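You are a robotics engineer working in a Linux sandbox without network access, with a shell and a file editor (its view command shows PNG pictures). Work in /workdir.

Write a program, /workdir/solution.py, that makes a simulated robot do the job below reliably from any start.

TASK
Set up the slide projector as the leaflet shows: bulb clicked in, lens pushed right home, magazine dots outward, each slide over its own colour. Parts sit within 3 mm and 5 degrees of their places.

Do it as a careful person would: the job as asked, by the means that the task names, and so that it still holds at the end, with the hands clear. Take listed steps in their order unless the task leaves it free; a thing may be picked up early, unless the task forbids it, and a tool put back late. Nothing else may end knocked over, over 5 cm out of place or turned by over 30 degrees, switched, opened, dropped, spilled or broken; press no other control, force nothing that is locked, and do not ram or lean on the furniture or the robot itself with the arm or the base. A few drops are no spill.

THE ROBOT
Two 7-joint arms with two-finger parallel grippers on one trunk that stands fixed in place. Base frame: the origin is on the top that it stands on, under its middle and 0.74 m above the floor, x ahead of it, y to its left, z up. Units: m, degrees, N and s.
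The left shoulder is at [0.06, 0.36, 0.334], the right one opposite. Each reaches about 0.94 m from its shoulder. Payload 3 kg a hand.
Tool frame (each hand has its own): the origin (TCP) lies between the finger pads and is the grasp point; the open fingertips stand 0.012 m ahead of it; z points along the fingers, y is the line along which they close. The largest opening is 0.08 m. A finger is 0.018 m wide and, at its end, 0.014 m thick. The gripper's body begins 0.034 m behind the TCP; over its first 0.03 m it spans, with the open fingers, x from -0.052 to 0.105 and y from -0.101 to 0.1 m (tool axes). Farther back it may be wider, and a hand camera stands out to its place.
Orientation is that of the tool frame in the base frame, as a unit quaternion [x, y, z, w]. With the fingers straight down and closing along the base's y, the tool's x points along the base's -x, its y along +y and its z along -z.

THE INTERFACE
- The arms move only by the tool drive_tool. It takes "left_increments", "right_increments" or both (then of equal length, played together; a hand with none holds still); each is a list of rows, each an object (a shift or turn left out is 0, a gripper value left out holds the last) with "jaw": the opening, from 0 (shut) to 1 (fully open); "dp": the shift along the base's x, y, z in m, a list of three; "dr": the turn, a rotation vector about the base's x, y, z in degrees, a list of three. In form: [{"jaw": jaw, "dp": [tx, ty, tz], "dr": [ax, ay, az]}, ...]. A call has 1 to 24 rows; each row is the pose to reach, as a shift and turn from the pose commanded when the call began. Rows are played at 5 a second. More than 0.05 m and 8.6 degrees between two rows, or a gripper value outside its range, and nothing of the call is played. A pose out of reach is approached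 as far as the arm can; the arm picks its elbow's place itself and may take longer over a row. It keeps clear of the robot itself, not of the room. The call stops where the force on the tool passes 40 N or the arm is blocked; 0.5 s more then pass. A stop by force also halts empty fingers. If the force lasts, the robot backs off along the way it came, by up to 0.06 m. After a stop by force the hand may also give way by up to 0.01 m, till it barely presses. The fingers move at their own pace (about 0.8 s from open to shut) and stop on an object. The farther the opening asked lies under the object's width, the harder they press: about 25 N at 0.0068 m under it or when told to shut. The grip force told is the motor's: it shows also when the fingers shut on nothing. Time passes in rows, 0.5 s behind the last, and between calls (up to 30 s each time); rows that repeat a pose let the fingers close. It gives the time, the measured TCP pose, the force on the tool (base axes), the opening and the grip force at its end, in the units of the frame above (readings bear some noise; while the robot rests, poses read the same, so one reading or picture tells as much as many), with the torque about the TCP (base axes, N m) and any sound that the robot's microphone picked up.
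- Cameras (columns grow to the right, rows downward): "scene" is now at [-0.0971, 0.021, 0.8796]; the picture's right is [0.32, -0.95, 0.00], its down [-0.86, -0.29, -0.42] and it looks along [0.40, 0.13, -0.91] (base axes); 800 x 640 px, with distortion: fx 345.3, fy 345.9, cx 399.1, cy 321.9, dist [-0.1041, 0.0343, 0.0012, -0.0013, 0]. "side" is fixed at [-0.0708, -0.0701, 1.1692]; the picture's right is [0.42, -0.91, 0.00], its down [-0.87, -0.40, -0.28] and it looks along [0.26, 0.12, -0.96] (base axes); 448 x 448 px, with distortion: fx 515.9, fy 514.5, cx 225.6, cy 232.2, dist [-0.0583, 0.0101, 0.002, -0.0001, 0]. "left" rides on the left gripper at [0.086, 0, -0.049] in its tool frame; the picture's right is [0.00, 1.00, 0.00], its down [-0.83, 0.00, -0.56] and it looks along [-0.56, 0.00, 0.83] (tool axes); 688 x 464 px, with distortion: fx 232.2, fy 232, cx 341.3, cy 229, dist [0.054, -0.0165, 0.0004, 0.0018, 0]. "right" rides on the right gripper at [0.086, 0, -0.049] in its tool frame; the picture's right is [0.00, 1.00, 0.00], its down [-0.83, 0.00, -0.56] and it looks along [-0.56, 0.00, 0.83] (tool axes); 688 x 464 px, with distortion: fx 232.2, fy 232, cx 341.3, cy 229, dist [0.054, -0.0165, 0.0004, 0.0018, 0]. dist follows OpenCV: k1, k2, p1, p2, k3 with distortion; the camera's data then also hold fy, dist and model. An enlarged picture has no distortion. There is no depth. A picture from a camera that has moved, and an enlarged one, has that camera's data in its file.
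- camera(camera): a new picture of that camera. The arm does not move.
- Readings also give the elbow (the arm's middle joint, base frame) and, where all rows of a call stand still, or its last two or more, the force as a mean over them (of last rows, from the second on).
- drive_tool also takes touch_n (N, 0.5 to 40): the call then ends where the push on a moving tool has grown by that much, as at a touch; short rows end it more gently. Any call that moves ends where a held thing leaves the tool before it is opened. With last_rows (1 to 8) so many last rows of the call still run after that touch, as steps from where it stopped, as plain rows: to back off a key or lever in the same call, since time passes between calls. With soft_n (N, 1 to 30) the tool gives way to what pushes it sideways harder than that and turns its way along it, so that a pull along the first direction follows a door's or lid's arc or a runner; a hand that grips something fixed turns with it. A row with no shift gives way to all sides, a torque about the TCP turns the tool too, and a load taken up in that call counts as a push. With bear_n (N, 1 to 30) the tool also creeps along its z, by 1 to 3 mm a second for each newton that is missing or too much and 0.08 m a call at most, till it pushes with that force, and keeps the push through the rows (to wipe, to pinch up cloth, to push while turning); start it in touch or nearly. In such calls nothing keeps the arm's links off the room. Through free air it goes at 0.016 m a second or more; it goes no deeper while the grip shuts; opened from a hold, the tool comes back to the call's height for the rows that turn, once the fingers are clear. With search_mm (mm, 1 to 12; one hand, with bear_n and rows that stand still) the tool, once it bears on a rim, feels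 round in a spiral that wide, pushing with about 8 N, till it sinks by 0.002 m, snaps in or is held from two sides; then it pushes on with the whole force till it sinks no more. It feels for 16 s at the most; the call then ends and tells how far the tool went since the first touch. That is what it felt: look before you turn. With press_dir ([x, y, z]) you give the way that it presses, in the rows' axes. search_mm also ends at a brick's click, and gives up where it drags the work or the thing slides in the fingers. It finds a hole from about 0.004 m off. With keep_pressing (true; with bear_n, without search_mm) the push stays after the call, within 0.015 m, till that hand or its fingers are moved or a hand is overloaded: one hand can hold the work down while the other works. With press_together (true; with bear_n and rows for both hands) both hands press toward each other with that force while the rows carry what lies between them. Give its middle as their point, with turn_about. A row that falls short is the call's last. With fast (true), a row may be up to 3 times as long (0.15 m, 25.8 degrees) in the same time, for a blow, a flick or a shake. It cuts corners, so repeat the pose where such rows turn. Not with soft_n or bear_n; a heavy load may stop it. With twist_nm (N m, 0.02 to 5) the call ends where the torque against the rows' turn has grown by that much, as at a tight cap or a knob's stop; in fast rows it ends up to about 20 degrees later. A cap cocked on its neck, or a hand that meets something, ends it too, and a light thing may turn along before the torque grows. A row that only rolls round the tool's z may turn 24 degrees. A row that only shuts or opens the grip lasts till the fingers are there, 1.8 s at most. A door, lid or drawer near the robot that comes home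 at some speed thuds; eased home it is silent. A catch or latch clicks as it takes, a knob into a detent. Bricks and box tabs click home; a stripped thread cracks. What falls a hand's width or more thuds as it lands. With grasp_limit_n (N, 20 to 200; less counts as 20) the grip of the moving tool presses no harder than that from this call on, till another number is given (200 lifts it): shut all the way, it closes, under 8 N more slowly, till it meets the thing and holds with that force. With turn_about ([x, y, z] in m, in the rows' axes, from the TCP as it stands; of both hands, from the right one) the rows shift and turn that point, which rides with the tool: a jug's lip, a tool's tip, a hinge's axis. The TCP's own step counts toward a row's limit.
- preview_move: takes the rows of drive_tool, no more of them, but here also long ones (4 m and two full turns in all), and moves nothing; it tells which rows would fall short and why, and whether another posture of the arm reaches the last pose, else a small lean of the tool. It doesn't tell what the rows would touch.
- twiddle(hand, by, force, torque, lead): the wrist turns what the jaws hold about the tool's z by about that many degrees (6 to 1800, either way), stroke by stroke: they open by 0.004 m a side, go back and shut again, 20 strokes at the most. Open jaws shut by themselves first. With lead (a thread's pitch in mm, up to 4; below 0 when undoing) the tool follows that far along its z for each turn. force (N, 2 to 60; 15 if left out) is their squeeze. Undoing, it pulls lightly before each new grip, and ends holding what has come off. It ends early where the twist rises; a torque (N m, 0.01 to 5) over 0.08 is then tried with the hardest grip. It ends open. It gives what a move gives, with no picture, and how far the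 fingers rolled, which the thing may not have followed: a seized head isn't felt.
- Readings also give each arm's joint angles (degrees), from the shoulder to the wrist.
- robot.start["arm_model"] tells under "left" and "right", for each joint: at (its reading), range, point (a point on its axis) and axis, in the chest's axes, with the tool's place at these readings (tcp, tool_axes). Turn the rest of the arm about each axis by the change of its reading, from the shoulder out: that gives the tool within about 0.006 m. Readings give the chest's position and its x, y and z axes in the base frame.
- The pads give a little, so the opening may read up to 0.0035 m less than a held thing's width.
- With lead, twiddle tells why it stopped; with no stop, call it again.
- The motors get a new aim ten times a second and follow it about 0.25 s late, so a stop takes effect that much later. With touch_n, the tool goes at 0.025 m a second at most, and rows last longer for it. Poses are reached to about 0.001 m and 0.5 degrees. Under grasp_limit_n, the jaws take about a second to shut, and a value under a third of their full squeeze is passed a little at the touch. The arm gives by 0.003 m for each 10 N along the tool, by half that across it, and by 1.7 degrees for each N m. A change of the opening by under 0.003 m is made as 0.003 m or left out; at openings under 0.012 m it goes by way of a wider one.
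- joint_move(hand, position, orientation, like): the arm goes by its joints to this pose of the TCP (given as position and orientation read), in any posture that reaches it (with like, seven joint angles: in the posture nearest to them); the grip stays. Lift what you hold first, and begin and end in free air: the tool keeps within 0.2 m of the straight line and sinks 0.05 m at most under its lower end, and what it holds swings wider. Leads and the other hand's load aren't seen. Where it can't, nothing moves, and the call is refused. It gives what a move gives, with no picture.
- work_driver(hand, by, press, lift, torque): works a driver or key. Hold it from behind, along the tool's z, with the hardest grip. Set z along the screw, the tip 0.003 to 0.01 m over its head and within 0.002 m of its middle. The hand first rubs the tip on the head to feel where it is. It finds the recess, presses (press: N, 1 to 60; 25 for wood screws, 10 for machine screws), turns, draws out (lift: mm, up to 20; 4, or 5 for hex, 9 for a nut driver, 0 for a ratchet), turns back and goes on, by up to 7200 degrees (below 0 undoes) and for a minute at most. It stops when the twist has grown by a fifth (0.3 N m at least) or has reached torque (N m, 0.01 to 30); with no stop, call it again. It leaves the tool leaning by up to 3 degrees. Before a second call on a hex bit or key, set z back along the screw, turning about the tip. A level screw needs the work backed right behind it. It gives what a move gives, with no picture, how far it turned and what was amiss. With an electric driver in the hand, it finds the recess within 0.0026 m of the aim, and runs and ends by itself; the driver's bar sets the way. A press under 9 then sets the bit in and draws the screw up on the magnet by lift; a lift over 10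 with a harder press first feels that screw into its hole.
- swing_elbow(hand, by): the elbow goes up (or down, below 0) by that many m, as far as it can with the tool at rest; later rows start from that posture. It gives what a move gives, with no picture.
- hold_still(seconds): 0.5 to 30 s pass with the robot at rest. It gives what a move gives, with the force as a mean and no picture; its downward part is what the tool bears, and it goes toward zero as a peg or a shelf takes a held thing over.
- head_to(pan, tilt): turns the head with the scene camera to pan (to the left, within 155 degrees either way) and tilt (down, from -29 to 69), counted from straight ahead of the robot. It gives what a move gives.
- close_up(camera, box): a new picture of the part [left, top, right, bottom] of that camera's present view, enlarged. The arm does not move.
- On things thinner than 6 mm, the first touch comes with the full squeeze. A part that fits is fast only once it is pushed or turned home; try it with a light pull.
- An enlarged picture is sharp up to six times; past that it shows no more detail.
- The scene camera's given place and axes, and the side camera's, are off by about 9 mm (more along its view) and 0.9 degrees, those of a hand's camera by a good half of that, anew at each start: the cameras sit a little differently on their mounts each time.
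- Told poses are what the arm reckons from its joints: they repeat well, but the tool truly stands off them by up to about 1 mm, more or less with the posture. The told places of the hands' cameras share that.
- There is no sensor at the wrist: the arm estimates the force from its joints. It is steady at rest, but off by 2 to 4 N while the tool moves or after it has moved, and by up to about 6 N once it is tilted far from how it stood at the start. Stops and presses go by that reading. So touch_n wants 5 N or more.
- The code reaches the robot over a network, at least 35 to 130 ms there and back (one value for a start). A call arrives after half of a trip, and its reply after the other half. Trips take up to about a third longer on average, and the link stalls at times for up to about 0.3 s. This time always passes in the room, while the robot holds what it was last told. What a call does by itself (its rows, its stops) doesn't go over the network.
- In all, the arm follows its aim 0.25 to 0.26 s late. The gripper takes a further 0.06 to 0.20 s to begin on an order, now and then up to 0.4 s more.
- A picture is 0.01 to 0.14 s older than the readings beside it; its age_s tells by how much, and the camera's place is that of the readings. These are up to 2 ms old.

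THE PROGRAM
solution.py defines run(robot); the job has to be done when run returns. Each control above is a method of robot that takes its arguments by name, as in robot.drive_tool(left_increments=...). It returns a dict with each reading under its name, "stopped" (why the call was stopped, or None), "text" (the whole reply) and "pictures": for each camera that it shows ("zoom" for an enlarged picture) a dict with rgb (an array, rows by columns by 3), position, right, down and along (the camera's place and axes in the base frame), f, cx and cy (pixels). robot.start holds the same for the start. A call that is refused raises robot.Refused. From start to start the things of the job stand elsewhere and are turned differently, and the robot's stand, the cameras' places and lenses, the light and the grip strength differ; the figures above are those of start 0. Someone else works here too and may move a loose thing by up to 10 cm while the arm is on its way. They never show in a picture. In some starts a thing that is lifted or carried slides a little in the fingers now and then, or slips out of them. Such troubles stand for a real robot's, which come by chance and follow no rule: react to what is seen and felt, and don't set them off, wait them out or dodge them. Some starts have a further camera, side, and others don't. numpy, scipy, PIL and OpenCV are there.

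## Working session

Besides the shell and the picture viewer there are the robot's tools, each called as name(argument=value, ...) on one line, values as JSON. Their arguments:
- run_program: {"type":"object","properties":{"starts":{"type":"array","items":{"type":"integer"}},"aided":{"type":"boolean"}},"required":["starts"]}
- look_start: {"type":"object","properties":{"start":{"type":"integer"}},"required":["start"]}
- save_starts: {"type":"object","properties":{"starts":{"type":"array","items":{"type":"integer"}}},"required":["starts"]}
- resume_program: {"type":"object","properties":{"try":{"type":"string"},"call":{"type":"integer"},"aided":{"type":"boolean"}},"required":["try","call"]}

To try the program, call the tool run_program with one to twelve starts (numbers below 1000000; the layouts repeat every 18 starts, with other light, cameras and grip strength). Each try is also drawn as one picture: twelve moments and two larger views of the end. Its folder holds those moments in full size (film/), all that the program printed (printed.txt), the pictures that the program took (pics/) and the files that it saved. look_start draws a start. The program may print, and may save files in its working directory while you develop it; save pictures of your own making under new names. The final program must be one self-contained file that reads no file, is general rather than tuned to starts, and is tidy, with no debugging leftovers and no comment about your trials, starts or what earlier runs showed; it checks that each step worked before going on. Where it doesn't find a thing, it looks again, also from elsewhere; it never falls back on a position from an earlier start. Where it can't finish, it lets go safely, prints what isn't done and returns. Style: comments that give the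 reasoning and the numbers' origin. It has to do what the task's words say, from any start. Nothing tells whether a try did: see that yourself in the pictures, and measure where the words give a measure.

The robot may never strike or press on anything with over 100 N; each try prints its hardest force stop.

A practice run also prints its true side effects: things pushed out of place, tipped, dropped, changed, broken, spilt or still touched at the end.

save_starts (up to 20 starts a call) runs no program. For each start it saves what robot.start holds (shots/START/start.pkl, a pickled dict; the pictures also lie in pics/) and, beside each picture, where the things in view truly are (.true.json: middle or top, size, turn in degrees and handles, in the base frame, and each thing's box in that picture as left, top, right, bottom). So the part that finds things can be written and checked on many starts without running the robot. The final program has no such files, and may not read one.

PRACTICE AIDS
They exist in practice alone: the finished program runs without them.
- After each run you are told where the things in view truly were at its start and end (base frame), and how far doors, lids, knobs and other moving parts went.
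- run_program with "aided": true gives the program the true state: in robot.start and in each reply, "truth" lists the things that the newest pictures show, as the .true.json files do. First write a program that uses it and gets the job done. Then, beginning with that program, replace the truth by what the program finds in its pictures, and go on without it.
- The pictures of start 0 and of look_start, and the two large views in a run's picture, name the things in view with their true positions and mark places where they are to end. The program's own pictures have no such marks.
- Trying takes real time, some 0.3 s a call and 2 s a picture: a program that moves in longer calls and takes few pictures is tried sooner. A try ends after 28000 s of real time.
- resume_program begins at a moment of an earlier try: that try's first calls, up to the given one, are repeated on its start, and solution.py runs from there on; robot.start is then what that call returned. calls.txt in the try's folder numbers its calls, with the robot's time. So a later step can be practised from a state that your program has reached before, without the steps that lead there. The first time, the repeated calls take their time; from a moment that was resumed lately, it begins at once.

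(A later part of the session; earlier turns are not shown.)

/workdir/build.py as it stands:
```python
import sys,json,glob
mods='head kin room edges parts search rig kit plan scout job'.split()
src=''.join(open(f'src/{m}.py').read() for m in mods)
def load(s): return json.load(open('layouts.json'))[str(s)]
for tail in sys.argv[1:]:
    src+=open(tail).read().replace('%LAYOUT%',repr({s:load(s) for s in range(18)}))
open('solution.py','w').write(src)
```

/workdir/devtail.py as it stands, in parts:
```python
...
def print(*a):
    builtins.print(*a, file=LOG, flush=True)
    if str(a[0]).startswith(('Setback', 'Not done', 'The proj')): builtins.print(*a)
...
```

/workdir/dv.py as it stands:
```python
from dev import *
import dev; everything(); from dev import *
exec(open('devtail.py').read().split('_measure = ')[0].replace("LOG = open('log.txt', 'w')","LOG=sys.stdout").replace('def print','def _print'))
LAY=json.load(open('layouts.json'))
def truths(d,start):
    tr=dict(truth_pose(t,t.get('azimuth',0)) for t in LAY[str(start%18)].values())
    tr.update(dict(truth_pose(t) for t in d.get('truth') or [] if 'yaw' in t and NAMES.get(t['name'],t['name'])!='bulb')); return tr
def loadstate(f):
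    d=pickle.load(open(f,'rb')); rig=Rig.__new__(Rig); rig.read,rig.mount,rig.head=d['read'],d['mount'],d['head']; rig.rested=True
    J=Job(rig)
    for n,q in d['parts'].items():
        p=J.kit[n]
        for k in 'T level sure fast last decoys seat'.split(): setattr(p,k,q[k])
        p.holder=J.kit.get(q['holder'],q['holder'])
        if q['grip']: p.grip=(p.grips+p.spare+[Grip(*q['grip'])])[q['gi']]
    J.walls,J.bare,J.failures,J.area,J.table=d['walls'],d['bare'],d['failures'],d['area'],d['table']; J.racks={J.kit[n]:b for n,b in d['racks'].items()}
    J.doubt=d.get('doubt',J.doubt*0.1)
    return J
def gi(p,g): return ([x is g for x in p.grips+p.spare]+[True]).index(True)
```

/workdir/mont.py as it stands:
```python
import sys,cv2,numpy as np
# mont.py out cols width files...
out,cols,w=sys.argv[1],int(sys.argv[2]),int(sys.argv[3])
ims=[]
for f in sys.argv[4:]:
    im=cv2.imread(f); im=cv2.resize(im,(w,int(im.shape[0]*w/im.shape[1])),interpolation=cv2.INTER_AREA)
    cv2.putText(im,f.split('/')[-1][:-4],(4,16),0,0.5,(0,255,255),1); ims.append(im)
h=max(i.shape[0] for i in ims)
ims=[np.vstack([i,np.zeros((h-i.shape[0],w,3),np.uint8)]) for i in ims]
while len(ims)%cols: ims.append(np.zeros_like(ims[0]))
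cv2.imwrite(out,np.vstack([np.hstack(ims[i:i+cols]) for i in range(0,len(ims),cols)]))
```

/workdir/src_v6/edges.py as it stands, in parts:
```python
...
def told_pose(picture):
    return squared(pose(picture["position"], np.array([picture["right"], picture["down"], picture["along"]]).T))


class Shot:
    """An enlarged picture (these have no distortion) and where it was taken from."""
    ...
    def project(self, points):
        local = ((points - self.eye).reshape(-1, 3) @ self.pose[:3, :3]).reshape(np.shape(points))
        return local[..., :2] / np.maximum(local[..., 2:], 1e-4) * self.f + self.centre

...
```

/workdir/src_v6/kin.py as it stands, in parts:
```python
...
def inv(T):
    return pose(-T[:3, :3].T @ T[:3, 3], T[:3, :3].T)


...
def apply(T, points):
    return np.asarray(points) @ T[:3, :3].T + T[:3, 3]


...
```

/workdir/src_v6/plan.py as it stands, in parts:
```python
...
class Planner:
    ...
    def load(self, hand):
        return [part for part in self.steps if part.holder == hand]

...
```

View /workdir/v/a.png

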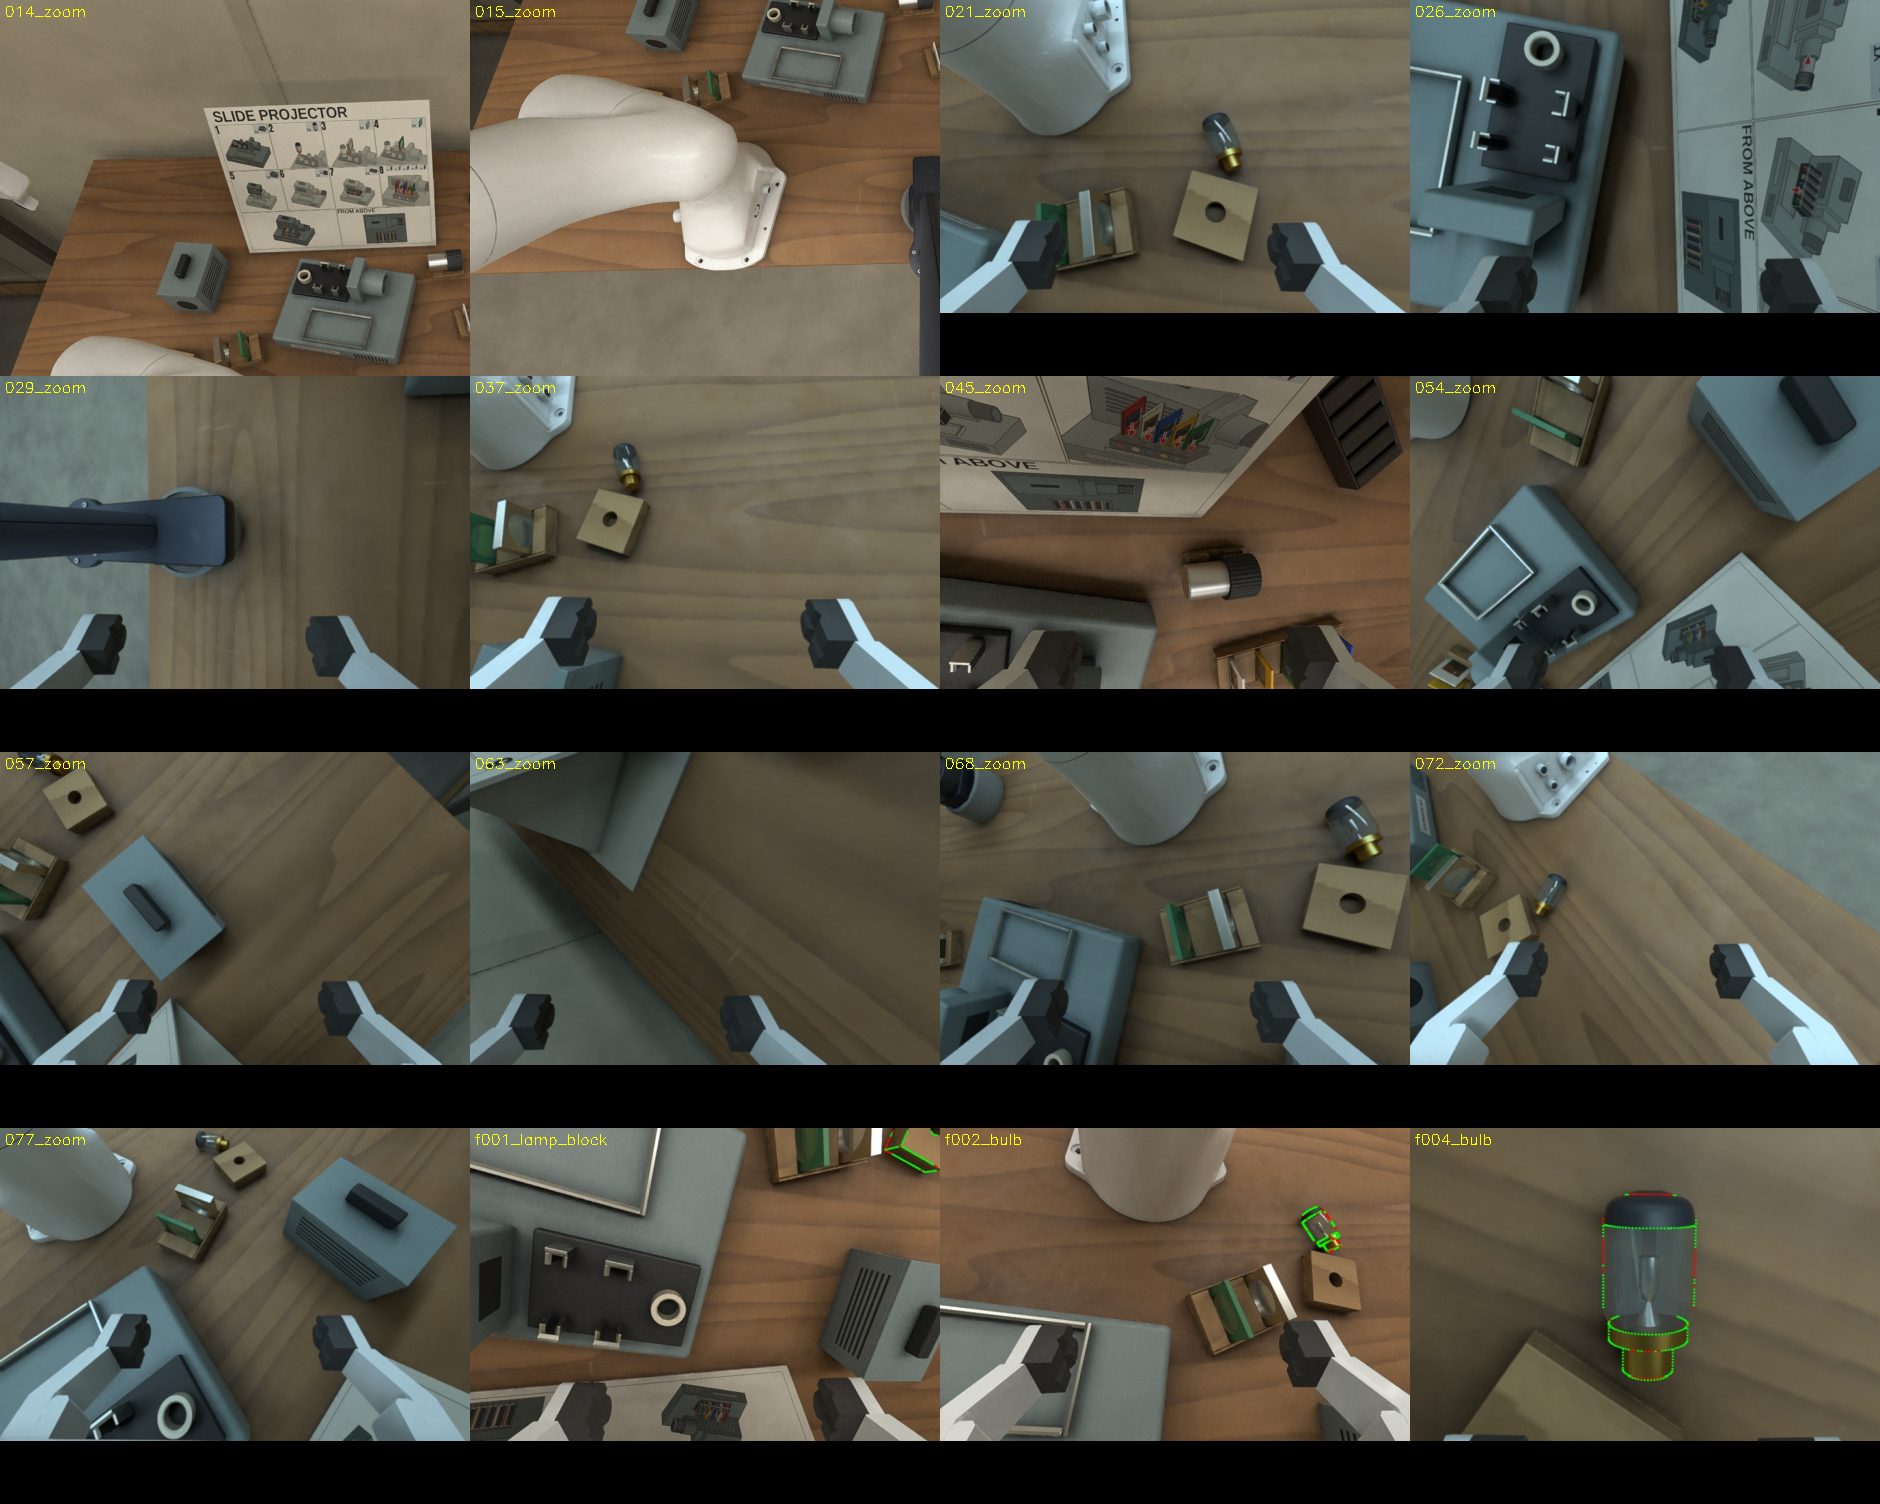

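```bash
cd /workdir && cat src/search.py; sed -n 1,36p src/parts.py; grep -n -A22 "def bulb_shape" src/parts.py; grep -n -A14 "def block_shape" src/parts.py
```

```text
# ---------------------------------------------------------------- finding things by their colours
WOOD = np.float32([140, 98, 66])  # each picture is balanced so that the table shows this colour
# Brightness, warmth and greenness of each colour in such pictures, and how widely each of them scatters.
PAINTS = {"wood": (4.65, 0.69, 0.02, 0.35, 0.13, 0.05), "pine": (4.95, 0.64, 0.045, 0.18, 0.1, 0.05),
          "hole": (4.1, 0.65, 0.03, 0.35, 0.25, 0.08), "enamel": (4.9, 0.03, 0.04, 0.35, 0.12, 0.06),
          "black": (4.1, 0.17, 0, 0.3, 0.2, 0.06), "steel": (5.15, 0.2, 0.01, 0.55, 0.18, 0.06),
          "glass": (4.67, 0.25, 0.015, 0.45, 0.22, 0.06), "brass": (4.45, 1.08, 0.22, 0.6, 0.35, 0.12),
          "grey": (4.95, 0.26, 0.03, 0.4, 0.13, 0.06), "jade": (4.55, 0.03, 0.37, 0.4, 0.17, 0.13),
          "red": (4.35, 1.2, -0.42, 0.5, 0.35, 0.18), "white": (5.3, 0.23, 0.01, 0.35, 0.15, 0.06),
          "blue": (4.5, -0.6, -0.15, 0.5, 0.4, 0.15), "yellow": (4.8, 1.3, 0.36, 0.5, 0.4, 0.16),
          "green": (4.4, 0.22, 0.5, 0.5, 0.2, 0.18), "lining": (4.5, 0.03, 0.04, 0.7, 0.15, 0.06)}
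VIVID = ("red", "blue", "yellow", "green", "brass")  # close to, these look purer still
RIVALS = {"green": "jade", "jade": "green", "white": "grey", "grey": "white"}  # these are easily mistaken
BALL = unit([v for v in itertools.product((-1, 0, 1), repeat=3) if any(v)])  # points all round a unit ball


class Colours:
    """A picture read by its colours. What the robot and the known things cover is blotted out."""

    def __init__(self, shot):
        self.shot, self.maps = shot, {}
        pixels = shot.rgb[::4, ::4].reshape(-1, 3).astype(np.float32)
        r, g, b = np.log(pixels + 5).T
        wood = (r - b > 0.45) & (r - b < 1.2) & (abs(g - (r + b) / 2) < 0.12)
        gain = WOOD / np.median(pixels[wood], 0) if wood.mean() > 0.03 else 1.15
        r, g, b = np.moveaxis(np.log(cv2.GaussianBlur(shot.rgb.astype(np.float32), (0, 0), 0.7) * gain + 12), -1, 0)
        self.channels = np.dstack([(r + g + b) / 3, r - b, g - (r + b) / 2])
        self.glare = np.float32(0.8) * (shot.rgb.min(-1) > 245)  # metal may mirror the lamp
        self.covered = np.zeros(shot.rgb.shape[:2], np.uint8)
        self.uncover()

    def uncover(self):
        """Leave only the robot blotted out."""
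        self.covered[:] = 0
        self.cover(self.shot.boxes + FRAME_BOXES)
        for *centre, radius in self.shot.balls:
            self.blot(centre + 1.15 * radius * BALL, self.covered)

    def blot(self, points, mask):
        """Mark in a mask what lies within the outline of these points."""
        if (apply(inv(self.shot.pose), points)[:, 2] > 0.01).any():
            pixels = np.clip(self.shot.project(points), -2e4, 2e4).astype(np.int32)
            cv2.fillConvexPoly(mask, cv2.convexHull(pixels), 1)
        return mask

    def cover(self, boxes, margin=0.001):
        for T, half in boxes:
            self.blot(apply(T, SIGNS * (half + margin)), self.covered)

    def likeness(self, colour):
        """A map of how well the pixels match a colour, 0 to 1."""
        if colour not in self.maps:
            like = self.nearness(colour)
            if colour in RIVALS:
                like = like * np.minimum(like / self.nearness(RIVALS[colour]), 1)
            self.maps[colour] = np.maximum(like, self.glare) if colour in ("grey", "steel") else like
        return self.maps[colour]

    def nearness(self, colour):
        middle, scatter = np.float32(PAINTS[colour]).reshape(2, 3)
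        hue, channels = middle / scatter * np.float32([0, 1, 1]), self.channels / scatter
        if colour in VIVID:
            channels[..., 1:] /= np.maximum(channels @ hue / (hue @ hue), 1)[..., None]
        return 1 / (1 + np.square(np.square(channels - middle / scatter) @ np.ones(3, np.float32)) / 3)

    def table(self):
        """Two opposite corners of the table, a little inside its edges, from the wide stretches of wood in the picture."""
        wood = (cv2.blur(self.likeness("wood"), (9, 9)) > 0.4).astype(np.uint8)
        wood = cv2.morphologyEx(wood, cv2.MORPH_OPEN, np.ones((35, 35)))
        _, labels, sizes, _ = cv2.connectedComponentsWithStats(wood)
        wood &= (sizes[:, 4] > 0.05 * wood.sum())[labels]
        points = np.vstack([self.shot.on_level(np.argwhere(wood)[::50, ::-1], 0), *FOOT.values()])[:, :2]
        return np.maximum(points.min(0) + 0.025, [-0.03, -0.8]), np.minimum(points.max(0) - 0.025, [0.9, 0.8])

    def plain(self):
        """Where the picture shows wood with no more contrast than its grain has."""
        contrast = cv2.morphologyEx(self.channels[..., 0], cv2.MORPH_GRADIENT, np.ones((7, 7)))
        return (self.likeness("wood") > 0.3) & (contrast < 0.3) & (self.covered == 0)

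    def shown(self, colour, points):
        """For each row of points, how well they show a colour. Where they are covered, that counts a little."""
        column, row = np.moveaxis(np.clip(self.shot.project(points), 0, self.shot.size - 1).round().astype(int), -1, 0)
        likeness = self.likeness(colour.split()[-1])[row, column]
        if colour.startswith("not "):
            return np.where(self.covered[row, column], np.maximum(1 - likeness, 0.7), 1 - likeness).mean(-1)
        return np.where(self.covered[row, column], 0.2 + 0.2 * likeness, likeness).mean(-1)

    def match(self, shape, poses):
        """How well a shape shows its colours at each of these poses."""
        match = np.ones(len(poses))
        for colour, spots in shape.spots.items():
            alive = match > 0.1
            match[alive] *= self.shown(colour, spots @ poses[alive, :3, :3].transpose(0, 2, 1) + poses[alive, None, :3, 3])
        return match

    def explained(self, colour, points):
        """Of the pixels in this colour that lie in or near the outline of these points, the share inside it."""
        shows = (self.likeness(colour) > 0.3) > self.covered
        inside, near = (np.count_nonzero(self.blot(some, np.zeros_like(self.covered)) & shows)
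                        for some in (points, points.mean(0) + 0.045 * BALL))
        return (inside + 10) / (near + 10)

    def candidates(self, shape, stance, area, most=5):
        """The poses in this stance, between these two corners of an area, that match best: (match, pose)."""
        def posed(places):
            poses = np.tile(SAME, (len(places), 1, 1))
            poses[:, :2, 3], poses[:, :3, :3] = places[:, :2], Rotation.from_rotvec(places[:, 2:] * Z).as_matrix()
            return poses @ stance

        colour, key = shape.key[0], apply(stance, shape.key[1])
        size = np.linalg.norm(np.vstack(list(shape.spots.values())), axis=1).max()
        step, yaws = min(size / 10, 0.015), np.radians(np.arange(0, 360, 10))
        seeds = self.shot.on_level(np.argwhere((self.likeness(colour) > 0.4) > self.covered)[:, ::-1], key[2])[:, :2]
        seeds = seeds[((seeds > area[0]) & (seeds < area[1])).all(1)]
        cells, index, counts = np.unique(np.round(seeds / step) @ [1, 1e4], return_inverse=True, return_counts=True)
        if not len(cells):
            return []
        seeds = np.column_stack([np.bincount(index, seeds[:, i]) / counts for i in (0, 1)])
        yaws, seeds = np.tile(yaws, len(seeds)), np.repeat(seeds, len(yaws), 0)
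        c, s = np.cos(yaws), np.sin(yaws)
        places = np.column_stack([seeds[:, 0] - c * key[0] + s * key[1], seeds[:, 1] - s * key[0] - c * key[1], yaws])
        match = np.concatenate([self.match(shape, posed(some)) for some in np.array_split(places, len(places) // 5000 + 1)])
        rng, found = np.random.default_rng(0), []
        while len(found) < most and match.max() > 0.14:
            best = places[np.argmax(match)]
            match[np.linalg.norm(places[:, :2] - best[:2], axis=1) < size / 2] = 0
            for narrow in (1, 0.6, 0.3):
                tries = best + np.vstack([O, rng.normal(size=(150, 3))]) * [step, step, 0.1] * narrow
                matches = self.match(shape, posed(tries))
                best = tries[np.argsort(-matches)[:8]].mean(0)
            found.append((matches.max(), posed(best[None])[0]))
        return found

    def outlines(self, shape, stance, area, step=0.0012):
        """The same for a plate that lies flat, by the lines of its upper face alone, since metal may look any shade."""
        rows = np.vstack(shape.rows)
        points, along = apply(stance, rows[:, :3]), rows[:, 3:6] @ stance[:3, :3].T
        top = points[:, 2].max()
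        upper = (points[:, 2] > top - 0.0015) & (abs(along[:, 2]) < 0.1)
        view = self.shot.on_level(self.shot.size * (SIGNS[:4, 1:] > 0), top)[:, :2]
        x, y = map(np.arange, np.maximum(area[0], view.min(0)), np.minimum(area[1], view.max(0)), [step] * 2)
        if min(len(x), len(y)) < 2:
            return []
        grid = np.stack(np.meshgrid(x, y, top), -1)[:, :, 0]
        pixels = self.shot.project(grid)
        plan = self.shot.sample(cv2.GaussianBlur(self.shot.channels, (0, 0), 0.4 * step * self.shot.f / self.shot.eye[2]), pixels)
        # A direction is squared as a complex number, so that it doesn't matter which side of a line is brighter.
        lines = np.square((cv2.Sobel(plan, -1, 1, 0) + 1j * cv2.Sobel(plan, -1, 0, 1)) / 4).sum(-1)
        lines *= ((pixels > 0) & (pixels < self.shot.size)).all(-1) / (abs(lines) + 0.06 ** 2)
        found = []
        for yaw in np.radians(range(0, 180, 6)):
            at, way = ((some[upper, 0] + 1j * some[upper, 1]) * np.exp(1j * yaw) for some in (points / step, along))
            pattern = np.zeros((69, 69), complex)
            np.add.at(pattern, (np.int32(at.imag + 34.5), np.int32(at.real + 34.5)), -way ** 2 / len(way))
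            score = sum(cv2.filter2D(np.float32(half(lines)), -1, cv2.GaussianBlur(np.float32(half(pattern)), (0, 0), 0.7),
                                     borderType=cv2.BORDER_CONSTANT) for half in (np.real, np.imag))
            found.append((score.max(), shift(*grid.reshape(-1, 3)[np.argmax(score), :2]) @ turn("z", np.degrees(yaw)) @ stance))
        return [guess for guess in sorted(found, key=lambda guess: -guess[0])[:2] if guess[0] > 0.5]  # chance gives up to a half


# ---------------------------------------------------------------- the parts
# All sizes are in mm. They were measured by fitting these edge models to enlarged pictures.
X, Y, Z = np.eye(3)
O = np.zeros(3)
DARK, COOL = (-1, 0, 0), (0, -1, 0)  # tones, against the wood


def fingers_shape(width):
    """The fingers' clearest lines as the hand's own camera sees them, in the tool frame."""
    s = Shape(0.7)
    for side in (1, -1):
        for a, b in (((9, 9.3, -5), (9, 9.3, 7)), ((9, 14.26, -5), (9, 14.15, 7)), ((9, 1.5, 9.5), (9, 12.5, 9.5)),
                     ((-9, 1.5, -5.4), (-9, 6.5, -5.4)), ((8, 7.96, -6), (-8, 7.96, -6)),
                     ((9.2, 16.08, -7), (9.2, 24.5, -20)), ((9.2, 8.58, -7), (9.2, 15.4, -18)),
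                     ((-9.2, 8.6, -7), (-9.2, 14.5, -18))):
            s.line(*((np.array([a, b]) + Y * width * 500) * [1, side, 1]), X, X)
    return s


def feet_shape():
    """The outline of the arms' foot plates on the table, as the head's camera sees it."""
    outline = [(72, 0), (69, 20), (60.5, 37.5), (48, 52.5), (34.5, 62.5), (24, 69.5), (15, 83), (9, 90), (3, 94), (-5, 94),
               (-135, 68), (-146, 51), (-152, 33), (-154.5, 15), (-154.5, -15), (-152, -33), (-146, -51), (-135, -70)]
    s = Shape(3.0)
    for foot in FOOT.values():
        points = [foot * 1000 + [x, -y * np.sign(foot[1]), 0] for x, y in outline]
            s.line(a, b, Z, Z)
    return s


AXIS_Y, AXIS_Z = 42, 84  # the projector's optical axis, in its frame: x toward the lens, z up from the table
SOCKET_X, CONDENSER_X, FILTER_X, TRAY_Y = -93, -54, -18, -54
PITCH = 22  # of the magazine's slots and dots
84:def bulb_shape():
85-    """Along z: base, flange, glass, cap."""
86-    s = Shape(1.0)
87-    s.drum(O, "z", 7.8, -27.6, -17.6, rims=(True, False))
88-    s.ring(O, "z", 6.9, -28.5, (0, -1), (1, -1))
89-    s.drum(O, "z", 12.2, -17.6, -12.6)
90-    s.drum(O, "z", 13.9, -8, 20, rims=(False, False), tone=COOL)
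91-    s.ring(O, "z", 13.9, 18.2, (1, 0), (1, 0))
92-    s.ring(O, "z", 7, 20, (1, 0), (0, 1), 6.8, tone=np.add(COOL, DARK))
93-    s.paint("brass", -3, 3, -3, 3, -25, -18)
94-    s.paint("black", -4, 4, -4, 4, 24, 24)
95-    s.paint("glass", -7, 7, -7, 7, -2, 10)
96-    return s
97-
98-
99-def lens_shape():
100-    """Along z: the tube, then the ribbed ring with the glass in its end."""
101-    s = Shape(1.5)
102-    s.drum(O, "z", 18, -34.5, 4)
103-    s.ring(O, "z", 16.5, -36, (0, -1), (1, -1))
104-    s.drum(O, "z", 22.8, 4, 34.8)
105-    s.ring(O, "z", 17.8, 35.8, (0, 1), (0, 1))
106-    s.paint("black", -13, 13, -13, 13, 14, 28)
181:def block_shape():
182-    """The wooden block with a hole for the bulb."""
183-    s = Shape(2.0)
184-    s.block(-30, 30, -30, 30, 0, 19)
185-    s.ring(O, "z", 8.5, 19, (0, 1), (0, 1))
186-    s.paint("hole", -3, 3, -3, 3, 19, 19)
187-    for way in (1, -1):
188-        s.paint("pine", way * 24, way * 24, -24, 24, 19, 19)
189-        s.paint("pine", -12, 12, way * 24, way * 24, 19, 19)
190-    return s
191-
192-
193-def leaflet_shape():
194-    """A card folded to a roof, the printed side toward -y."""
195-    s = Shape(6.0)
```

```bash
cd /workdir && ls shots | wc -l; ls shots | tr '\n' ' '; ls shots/0 shots/0/pics; cat runs/060_start515/pics/000_left.json; cat runs/060_start515/pics/021_zoom.json; sed -n 1,75p src/edges.py; grep -n "def loadshot" -A10 dev.py
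```

```text
29
0 1 10 11 12 13 14 15 16 17 18 19 2 20 21 22 26 3 33 36 38 4 44 5 51 6 7 8 9 shots/0:
pics
start.pkl

shots/0/pics:
000_left.json
000_left.png
000_left.true.json
000_right.json
000_right.png
000_right.true.json
000_scene.json
000_scene.png
000_scene.true.json
000_side.json
000_side.png
000_side.true.json
{"position": [0.3572, 0.4768, 0.4075], "right": [-0.0024, 1.0, -0.0], "down": [0.8268, 0.0021, 0.5625], "along": [0.5625, 0.0012, -0.8268], "f": 232.2, "cx": 341.3, "cy": 229.0, "fy": 232.0, "dist": [0.054, -0.0165, 0.0004, 0.0018, 0], "model": "radial", "age_s": 0.052}{"position": [0.2263, 0.5761, 0.2609], "right": [-0.0738, 0.9684, -0.2382], "down": [0.9391, -0.0129, -0.3433], "along": [-0.3355, -0.249, -0.9085], "f": 393.8, "cx": 329.2, "cy": 191.2, "age_s": 0.026}

# ---------------------------------------------------------------- fitting a part's edges to pictures
class Shape:
    """A part as the camera sees it: points on its edges, and convex solids that hide what lies behind.

    Each point has the edge's direction, the normals of the two faces that meet there, a radius if the edge
    is rounded, and a tone. A rounded edge, and a cylinder's flank, show only as an outline. The tone says
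    how the part differs from whatever lies beyond its outline (see Shot.channels); 0 stands for unknown.
    Its spots are points that show a colour from whichever side. All sizes are given in mm.
    """

    def __init__(self, spacing=2.0):
        self.spacing, self.rows, self.solids, self.spots, self.key = spacing, [], [], {}, None

    def paint(self, colour, *limits):
        """Spots all through a box; "not red" marks where the red has to end. The first box is what to look for."""
        ranges = [np.linspace(a, b, min(int(abs(b - a) / 6) + 1, 5)) for a, b in zip(limits[::2], limits[1::2])]
        spots = np.array(list(itertools.product(*ranges))) / 1000
        self.spots[colour] = np.vstack([self.spots.get(colour, spots[:0]), spots])
        self.key = self.key or (colour, spots.mean(0))

    def edge(self, points, along, normal1, normal2, radius=0.0, tone=(0, 0, 0), outline=False, printed=False):
        points = np.atleast_2d(points) / 1000
        for side in (1, -1) if radius else (0,):
            columns = [along, normal1, normal2, tone, [radius / 1000, side, outline, printed]]
            self.rows.append(np.hstack([points] + [np.broadcast_to(c, (len(points), np.shape(c)[-1])) for c in columns]))

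    def line(self, a, b, *args, **kwargs):
        a, b = np.array(a, float), np.array(b, float)
        n = max(1, int(round(np.linalg.norm(b - a) / self.spacing)))
        self.edge(a + (np.arange(n)[:, None] + 0.5) / n * (b - a), unit(b - a), *args, **kwargs)

    def solid(self, corners):
        planes = ConvexHull(np.array(corners, float) / 1000).equations
        self.solids.append(np.unique(planes.round(7), axis=0))

    def block(self, x0, x1, y0, y1, z0, z1, radius=0.0, edges=True, **kwargs):
        low, high = np.minimum([x0, y0, z0], [x1, y1, z1]), np.maximum([x0, y0, z0], [x1, y1, z1])
        middle, half = (low + high) / 2, (high - low) / 2 - radius
        self.solid([middle + s * (half + radius * axis) for s in SIGNS for axis in np.eye(3)])
        for i, j, k in ((0, 1, 2), (1, 2, 0), (2, 0, 1)) if edges else ():
            for s in SIGNS[SIGNS[:, i] < 0]:
                n1, n2 = np.eye(3)[j] * s[j], np.eye(3)[k] * s[k]
                a = middle + s * half
                self.line(a, a + 2 * half * np.eye(3)[i], n1, n2, radius, **kwargs)

    def bar(self, section, start, end, axes, ends=True, **kwargs):
        """A convex section (a, b) drawn out from start to end; axes names the axes of a, b and the length."""
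        A = np.eye(3)[["xyz".index(c) for c in axes]]
        section = np.array(section, float)
        self.solid([np.append(p, c) @ A for p in section for c in (start, end)])
        sides = np.roll(section, -1, 0) - section
        normals = unit(sides[:, ::-1] * [1, -1])
        normals *= np.sign((normals * (section - section.mean(0))).sum(1))[:, None]
        normals = np.column_stack([normals, np.zeros(len(section))]) @ A
        for i, p in enumerate(section):
            self.line(np.append(p, start) @ A, np.append(p, end) @ A, normals[i - 1], normals[i], **kwargs)
            for c, way in ((start, np.sign(start - end)), (end, np.sign(end - start))) if ends else ():
                self.line(np.append(p, c) @ A, np.append(p + sides[i], c) @ A, normals[i], way * A[2], **kwargs)

    def ring(self, centre, axis, r, at, normal1, normal2, radius=0.0, **kwargs):
        """A circular edge about an axis; the normals are (outward, along the axis)."""
        u, v, w = np.roll(np.eye(3), -"xyz".index(axis) - 1, 0)
        angle = np.linspace(0, 2 * np.pi, max(8, int(2 * np.pi * r / self.spacing)), endpoint=False)[:, None]
        out = np.cos(angle) * u + np.sin(angle) * v
        n1, n2 = (unit(n[0] * out + n[1] * w) for n in (normal1, normal2))
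        self.edge(centre + at * w + r * out, np.cross(w, out), n1, n2, radius, **kwargs)
        return centre + at * w + r * out

    def drum(self, centre, axis, r, start, end, rims=(True, True), flanks=True, hides=True, **kwargs):
        u, v, w = np.roll(np.eye(3), -"xyz".index(axis) - 1, 0)
        centre = np.array(centre, float)
        if hides:
            self.solid([centre + c * w + r * (np.cos(a) * u + np.sin(a) * v)
19:def loadshot(f):
20-    d=pickle.load(open(f,'rb')); s=Shot(dict(rgb=cv2.imdecode(d['jpg'],1),f=d['f'],cx=d['centre'][0],cy=d['centre'][1]),d['pose']); s.boxes,s.balls=d['boxes'],d['balls']; return s,d
21-def everything():
22-    for f in 'rig kit plan scout job'.split(): exec(open(f'/workdir/src/{f}.py').read(),globals())
```

```bash
cd /workdir && sed -n 75,135p src/edges.py; cat > t81.py <<'EOF'
from dv import *
import glob,re
np.set_printoptions(precision=2, suppress=True, linewidth=200)
seen={}
for d in sorted(glob.glob('runs/*_start*'))+sorted(glob.glob('shots/*')):
    s=int(re.findall(r'\d+',d)[-1])
    if s not in seen and os.path.exists(d+'/pics/000_left.png'): seen[s]=d
out=[]
for s,d in sorted(seen.items()):
    for cam in ('scene','left','right'):
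        j=json.load(open(f'{d}/pics/000_{cam}.json')); rgb=cv2.imread(f'{d}/pics/000_{cam}.png')[...,::-1]
        sh=Shot(dict(j,rgb=rgb),told_pose(j))
        g=np.stack(np.meshgrid(np.arange(0.1,0.6,0.005),np.arange(-0.55,0.55,0.005),0.0),-1).reshape(-1,3)
        px=sh.project(g); ok=((px>0)&(px<sh.size-1)).all(1)&(apply(inv(sh.pose),g)[:,2]>0.05)
        if ok.sum()<500: continue
        p=rgb[px[ok,1].astype(int),px[ok,0].astype(int)].astype(np.float32)
        r,gg,b=np.log(p+5).T; w=r-b; gr=gg-(r+b)/2
        hi=np.percentile(w,85); m=(w>hi-0.15)&(w<hi+0.15)
        out.append((s,cam,np.median(w[m]),np.median(gr[m]),np.median(p[m],0),m.mean()))
pickle.dump(out,open('woods.pkl','wb'))
w=np.array([o[2] for o in out]); g=np.array([o[3] for o in out])
print(len(out),np.percentile(w,[0,1,5,25,50,75,95,99,100]),np.percentile(g,[0,1,5,25,50,75,95,99,100]))
for o in sorted(out,key=lambda o:o[2])[:16]+sorted(out,key=lambda o:o[2])[-6:]+sorted(out,key=lambda o:-abs(o[3]))[:10]: print(o[0],o[1],'%.2f %.2f'%o[2:4],o[4],'%.2f'%o[5])
EOF
OMP_NUM_THREADS=1 python3 t81.py
```

```text
            self.solid([centre + c * w + r * (np.cos(a) * u + np.sin(a) * v)
                        for a in np.arange(16) * np.pi / 8 for c in (start, end)])
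        if flanks:
            self.line(centre + start * w, centre + end * w, [0, 0, 0], [0, 0, 0], r, **kwargs)
        for shown, at, way in zip(rims, (start, end), (-1, 1)):
            if shown:
                self.ring(centre, axis, r, at, (1, 0), (0, way), **kwargs)

    def seen_from(self, eye):
        """Edge points as seen from eye, their directions, outward normals and tones, and which of them show."""
        rows = np.vstack(self.rows)
        points, along, n1, n2, tone = (rows[:, i:i + 3] for i in range(0, 15, 3))
        radius, side, outline, printed = rows[:, 15:].T
        view = eye - points
        across = view - (view * along).sum(1)[:, None] * along
        distance = np.maximum(np.linalg.norm(across, axis=1), 1e-6)
        across /= distance[:, None]
        lean = np.minimum(radius / distance, 1)[:, None]
        out = lean * across + np.sqrt(1 - lean ** 2) * side[:, None] * np.cross(along, across)
        front1, front2 = (n1 * view).sum(1) > 0, (n2 * view).sum(1) > 0
        rounded = radius > 0
        shows = np.where(rounded, ((out * n1).sum(1) >= 0) & ((out * n2).sum(1) >= 0),
                         np.where(outline > 0, front1 != front2, front1 | front2))
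        shows &= distance > 0.25 * np.linalg.norm(view, axis=1)  # an edge seen end-on tells nothing
        shows &= (printed == 0) | ((n1 * unit(view)).sum(1) > 0.3)  # nor does print on a face seen edge-on
        points = points + radius[:, None] * out
        shows[shows] = ~hidden(points[shows], eye, self.solids)
        tone = tone * (rounded | (front1 != front2))[:, None]
        return points, along, np.where(rounded[:, None], out, n1 + n2), tone, shows


def hidden(points, eye, solids, skin=0.0003):
    """Which points have a convex solid between them and the eye; a solid's skin doesn't hide."""
    out = np.zeros(len(points), bool)
    for planes in solids:
        here = points @ planes[:, :3].T + planes[:, 3] + skin
        there = planes[:, :3] @ eye + planes[:, 3] + skin
        with np.errstate(divide="ignore", invalid="ignore"):
            cross = here / (here - there)
        enter = np.where(here > 0, np.where(there > 0, 2, cross), 0).max(1)
        leave = np.where((there > 0) & (here <= 0), cross, 1).min(1)
        out |= enter < leave
    return out


def box_solids(boxes):
    """Boxes as convex solids."""
    return [np.column_stack([n, -n @ T[:3, 3] - np.tile(half, 2)])
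            for T, half in boxes for n in [np.vstack([T[:3, :3].T, -T[:3, :3].T])]]


def told_pose(picture):
    return squared(pose(picture["position"], np.array([picture["right"], picture["down"], picture["along"]]).T))


class Shot:
    """An enlarged picture (these have no distortion) and where it was taken from."""

    def __init__(self, picture, T):
        self.pose = T
        self.rgb = np.asarray(picture["rgb"])
399 [0.33 0.56 0.6  0.66 0.69 0.72 0.77 0.83 0.95] [-0.    0.01  0.01  0.02  0.03  0.04  0.05  0.06  0.07]
515 left 0.33 0.07 [88. 78. 60.] 0.41
412 right 0.53 0.04 [120.  95.  68.] 0.56
46 right 0.55 0.03 [118.  91.  65.] 0.87
210 right 0.56 0.03 [115.  89.  63.] 0.72
234 right 0.56 0.03 [106.  82.  58.] 0.79
200 left 0.57 0.05 [130. 101.  71.] 0.64
208 right 0.57 0.04 [117.  91.  64.] 0.82
303 left 0.57 0.05 [103.  80.  56.] 0.56
430 left 0.57 0.03 [115.  88.  63.] 0.43
245 left 0.58 0.02 [115.  86.  61.] 0.40
507 right 0.58 0.01 [130.  97.  71.] 0.82
432 right 0.59 0.03 [103.  78.  55.] 0.68
5 right 0.59 0.04 [109.  84.  58.] 0.72
33 left 0.60 0.03 [118.  89.  63.] 0.59
238 right 0.60 0.03 [115.  87.  61.] 0.51
210 left 0.60 0.03 [117.  88.  62.] 0.78
435 scene 0.83 0.02 [103.  68.  42.] 0.66
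243 scene 0.83 0.02 [108.  70.  43.] 0.67
45 left 0.85 -0.00 [122.  77.  49.] 0.64
242 scene 0.85 0.04 [88. 58. 35.] 0.60
217 left 0.91 0.00 [115.  71.  43.] 0.64
21 scene 0.95 -0.00 [114.  69.  41.] 0.65
515 left 0.33 0.07 [88. 78. 60.] 0.41
51 scene 0.61 0.06 [102.  79.  53.] 0.66
16 scene 0.71 0.06 [93. 68. 42.] 0.57
222 scene 0.64 0.06 [103.  78.  51.] 0.58
253 scene 0.69 0.06 [112.  82.  53.] 0.61
217 scene 0.72 0.05 [94. 68. 43.] 0.63
401 left 0.69 0.05 [102.  74.  47.] 0.28
42 right 0.69 0.05 [111.  81.  52.] 0.50
414 scene 0.82 0.05 [108.  74.  45.] 0.60
109 left 0.60 0.05 [93. 71. 48.] 0.66
```

```bash
cd /workdir && cat > probe2.py <<'EOF'
def run(robot):
    s = robot.start
    print([l for l in s.get('text').split('\n') if l.startswith(('time', 'left_joint', 'right_joint', 'stop', 'left_w', 'right_w', 'left_force', 'right_force'))])
    for cam in ('scene', 'side', 'right', 'left'):
        try: robot.camera(camera=cam)
        except Exception as e: print(e)
EOF
cp probe2.py solution.py
```

```text
(no output)
```

resume_program(try="061_start510", call=486, aided=true)

```text
start 510: the program ran to its end; ended at 717 s after 4 calls; force stops 0; side effects: none; picture: runs/066_start510/film.png
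truly, at the start (base frame, m): slide projector middle [0.309, -0.217, 0.059], turned -93.0 degrees; condenser lens middle [0.18, 0.016, 0.03], turned -108.0 degrees; heat filter middle [0.167, -0.026, 0.03], turned -108.0 degrees; lamp house cover middle [0.373, 0.08, 0.048], turned 81.0 degrees; projection lens middle [0.5, -0.444, 0.023], turned 91.0 degrees; slide magazine middle [0.448, -0.571, 0.014], turned 59.0 degrees; red slide middle [0.271, -0.519, 0.029], turned -85.0 degrees; white slide middle [0.261, -0.412, 0.029], turned -85.0 degrees; blue slide middle [0.275, -0.555, 0.029], turned -85.0 degrees; yellow slide middle [0.265, -0.448, 0.029], turned -85.0 degrees; green slide middle [0.268, -0.483, 0.029], turned -85.0 degrees; projector bulb middle [0.111, 0.185, 0.014], turned -165.0 degrees; leaflet middle [0.611, -0.172, 0.133], turned -88.0 degrees; lens cradle middle [0.425, -0.425, 0.008], turned -90.0 degrees; slide rack middle [0.268, -0.483, 0.009], turned -85.0 degrees
truly, at the end (base frame, m): slide projector middle [0.309, -0.217, 0.059], turned -93.0 degrees; lamp house cover middle [0.353, -0.164, 0.098], turned 87.0 degrees; projection lens middle [0.348, -0.293, 0.083], turned -93.0 degrees; slide magazine middle [0.256, -0.215, 0.064], turned -93.0 degrees; red slide middle [0.325, -0.504, 0.002], turned -175.0 degrees; white slide middle [0.258, -0.193, 0.079], turned -92.0 degrees; blue slide middle [0.257, -0.215, 0.079], turned -93.0 degrees; yellow slide middle [0.265, -0.448, 0.029], turned -85.0 degrees; green slide middle [0.255, -0.259, 0.079], turned -93.0 degrees; leaflet middle [0.611, -0.172, 0.133], turned -88.0 degrees; glass rack middle [0.174, -0.005, 0.01], turned -108.0 degrees; lamp block middle [0.26,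 0.145, 0.01], turned -90.0 degrees; lens cradle middle [0.425, -0.425, 0.008], turned -90.0 degrees
['time: 716.3', 'left_force: [9.5, 0.7, -2.3]', 'left_wrist_torque: [-0.24, 0.01, 0.1]', 'left_width: 0.0788', 'left_joint angles: [43.9, 47.5, 8.6, 53.4, -12.1, 120.2, -48.4]', 'right_force: [-8.0, 1.8, 2.9]', 'right_wrist_torque: [-0.15, -0.8, -0.33]', 'right_width: 0.0', 'right_joint angles: [32.6, -7.1, 13.7, 150.7, -95.6, 33.2, 41.1]']
```

resume_program(try="061_start510", call=488, aided=true)

```text
start 510: the program ran to its end; ended at 721 s after 4 calls; force stops 0; side effects: none; picture: runs/067_start510/film.png
truly, at the start (base frame, m): slide projector middle [0.309, -0.217, 0.059], turned -93.0 degrees; condenser lens middle [0.18, 0.016, 0.03], turned -108.0 degrees; heat filter middle [0.167, -0.026, 0.03], turned -108.0 degrees; lamp house cover middle [0.373, 0.08, 0.048], turned 81.0 degrees; projection lens middle [0.5, -0.444, 0.023], turned 91.0 degrees; slide magazine middle [0.448, -0.571, 0.014], turned 59.0 degrees; red slide middle [0.271, -0.519, 0.029], turned -85.0 degrees; white slide middle [0.261, -0.412, 0.029], turned -85.0 degrees; blue slide middle [0.275, -0.555, 0.029], turned -85.0 degrees; yellow slide middle [0.265, -0.448, 0.029], turned -85.0 degrees; green slide middle [0.268, -0.483, 0.029], turned -85.0 degrees; projector bulb middle [0.111, 0.185, 0.014], turned -165.0 degrees; leaflet middle [0.611, -0.172, 0.133], turned -88.0 degrees; lens cradle middle [0.425, -0.425, 0.008], turned -90.0 degrees; slide rack middle [0.268, -0.483, 0.009], turned -85.0 degrees
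truly, at the end (base frame, m): slide projector middle [0.309, -0.217, 0.059], turned -93.0 degrees; lamp house cover middle [0.353, -0.164, 0.098], turned 87.0 degrees; projection lens middle [0.348, -0.293, 0.083], turned -93.0 degrees; slide magazine middle [0.256, -0.215, 0.064], turned -93.0 degrees; red slide middle [0.325, -0.504, 0.002], turned -175.0 degrees; white slide middle [0.258, -0.193, 0.079], turned -92.0 degrees; blue slide middle [0.257, -0.215, 0.079], turned -93.0 degrees; yellow slide middle [0.265, -0.448, 0.029], turned -85.0 degrees; green slide middle [0.255, -0.259, 0.079], turned -93.0 degrees; leaflet middle [0.611, -0.172, 0.133], turned -88.0 degrees; glass rack middle [0.174, -0.005, 0.01], turned -108.0 degrees; lamp block middle [0.26, 0.145, 0.01], turned -90.0 degrees; lens cradle middle [0.425, -0.425, 0.008], turned -90.0 degrees
['time: 720.8', 'left_force: [-0.5, 0.7, -1.1]', 'left_wrist_torque: [-0.07, 0.04, 0.11]', 'left_width: 0.0798', 'left_joint angles: [18.3, 6.9, -7.4, 82.5, -19.2, 95.1, -43.0]', 'right_force: [-1.3, 0.3, -0.6]', 'right_wrist_torque: [0.16, -0.12, -0.04]', 'right_width: 0.0', 'right_joint angles: [32.2, -6.7, 13.1, 150.3, -95.0, 32.0, 40.1]']
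```

resume_program(try="060_start510", call=181, aided=true)

```text
start 510: the program ran to its end; ended at 257 s after 4 calls; force stops 0; side effects: none; picture: runs/068_start510/film.png
truly, at the start (base frame, m): slide projector middle [0.309, -0.217, 0.059], turned -93.0 degrees; condenser lens middle [0.18, 0.016, 0.03], turned -108.0 degrees; heat filter middle [0.167, -0.026, 0.03], turned -108.0 degrees; lamp house cover middle [0.373, 0.08, 0.048], turned 81.0 degrees; projection lens middle [0.5, -0.444, 0.023], turned 91.0 degrees; slide magazine middle [0.448, -0.571, 0.014], turned 59.0 degrees; red slide middle [0.271, -0.519, 0.029], turned -85.0 degrees; white slide middle [0.261, -0.412, 0.029], turned -85.0 degrees; blue slide middle [0.275, -0.555, 0.029], turned -85.0 degrees; yellow slide middle [0.265, -0.448, 0.029], turned -85.0 degrees; green slide middle [0.268, -0.483, 0.029], turned -85.0 degrees; projector bulb middle [0.111, 0.185, 0.014], turned -165.0 degrees; leaflet middle [0.611, -0.172, 0.133], turned -88.0 degrees; lens cradle middle [0.425, -0.425, 0.008], turned -90.0 degrees; slide rack middle [0.268, -0.483, 0.009], turned -85.0 degrees
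truly, at the end (base frame, m): slide projector middle [0.309, -0.217, 0.059], turned -93.0 degrees; lamp house cover middle [0.353, -0.164, 0.098], turned 87.0 degrees; projection lens middle [0.556, -0.415, 0.022], turned 34.0 degrees; slide magazine middle [0.448, -0.571, 0.014], turned 59.0 degrees; red slide middle [0.271, -0.519, 0.029], turned -85.0 degrees; white slide middle [0.261, -0.412, 0.029], turned -85.0 degrees; blue slide middle [0.275, -0.555, 0.029], turned -85.0 degrees; yellow slide middle [0.265, -0.448, 0.029], turned -85.0 degrees; green slide middle [0.268, -0.483, 0.029], turned -85.0 degrees; lens cradle middle [0.425, -0.425, 0.008], turned -90.0 degrees; slide rack middle [0.268, -0.483, 0.009], turned -85.0 degrees; leaflet middle [0.611, -0.172, 0.133], turned -88.0 degrees
['time: 257.2', 'left_force: [0.8, -1.1, -1.2]', 'left_wrist_torque: [0.01, -0.11, -0.01]', 'left_width: 0.0216', 'left_joint angles: [18.3, -33.8, -60.8, 135.4, -23.6, 64.2, -41.2]', 'right_force: [0.0, -0.3, 1.5]', 'right_wrist_torque: [0.15, 0.03, -0.02]', 'right_width: 0.0619', 'right_joint angles: [-3.7, 11.6, -3.8, 148.2, 2.8, 19.7, 78.8]']
```

resume_program(try="060_start510", call=182, aided=true)

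```text
start 510: the program ran to its end; ended at 260 s after 4 calls; force stops 0; side effects: projector lens is still touched; picture: runs/069_start510/film.png
truly, at the start (base frame, m): slide projector middle [0.309, -0.217, 0.059], turned -93.0 degrees; condenser lens middle [0.18, 0.016, 0.03], turned -108.0 degrees; heat filter middle [0.167, -0.026, 0.03], turned -108.0 degrees; lamp house cover middle [0.373, 0.08, 0.048], turned 81.0 degrees; projection lens middle [0.5, -0.444, 0.023], turned 91.0 degrees; slide magazine middle [0.448, -0.571, 0.014], turned 59.0 degrees; red slide middle [0.271, -0.519, 0.029], turned -85.0 degrees; white slide middle [0.261, -0.412, 0.029], turned -85.0 degrees; blue slide middle [0.275, -0.555, 0.029], turned -85.0 degrees; yellow slide middle [0.265, -0.448, 0.029], turned -85.0 degrees; green slide middle [0.268, -0.483, 0.029], turned -85.0 degrees; projector bulb middle [0.111, 0.185, 0.014], turned -165.0 degrees; leaflet middle [0.611, -0.172, 0.133], turned -88.0 degrees; lens cradle middle [0.425, -0.425, 0.008], turned -90.0 degrees; slide rack middle [0.268, -0.483, 0.009], turned -85.0 degrees
truly, at the end (base frame, m): slide projector middle [0.309, -0.217, 0.059], turned -93.0 degrees; lamp house cover middle [0.353, -0.164, 0.098], turned 87.0 degrees; projection lens middle [0.558, -0.417, 0.022], turned 34.0 degrees; slide magazine middle [0.448, -0.571, 0.014], turned 59.0 degrees; red slide middle [0.271, -0.519, 0.029], turned -85.0 degrees; white slide middle [0.261, -0.412, 0.029], turned -85.0 degrees; blue slide middle [0.275, -0.555, 0.029], turned -85.0 degrees; yellow slide middle [0.265, -0.448, 0.029], turned -85.0 degrees; green slide middle [0.268, -0.483, 0.029],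 turned -85.0 degrees; lens cradle middle [0.425, -0.425, 0.008], turned -90.0 degrees; slide rack middle [0.268, -0.483, 0.009], turned -85.0 degrees; leaflet middle [0.611, -0.172, 0.133], turned -88.0 degrees
['time: 259.9', 'left_force: [0.2, -1.9, 0.2]', 'left_wrist_torque: [0.1, -0.16, 0.0]', 'left_width: 0.0216', 'left_joint angles: [18.3, -33.8, -60.8, 135.4, -23.6, 64.2, -41.2]', 'right_force: [-0.9, 0.7, 2.5]', 'right_wrist_torque: [0.06, 0.05, -0.06]', 'right_width: 0.0619', 'right_joint angles: [-4.5, 18.5, -2.7, 147.0, 4.5, 13.9, 77.0]', "stopped in row 10 (right hand): the force on the tool changed by as much as was asked; the commanded pose now lies on the row's line, as far along as the tool got"]
```

```bash
cd /workdir && python3 build.py && python3 mont.py v/a.png 3 620 runs/068_start510/pics/*_scene.png runs/068_start510/pics/*_side.png runs/068_start510/pics/*_right.png runs/069_start510/pics/*_scene.png runs/069_start510/pics/*_side.png runs/069_start510/pics/*_right.png
```

```text
(no output)
```

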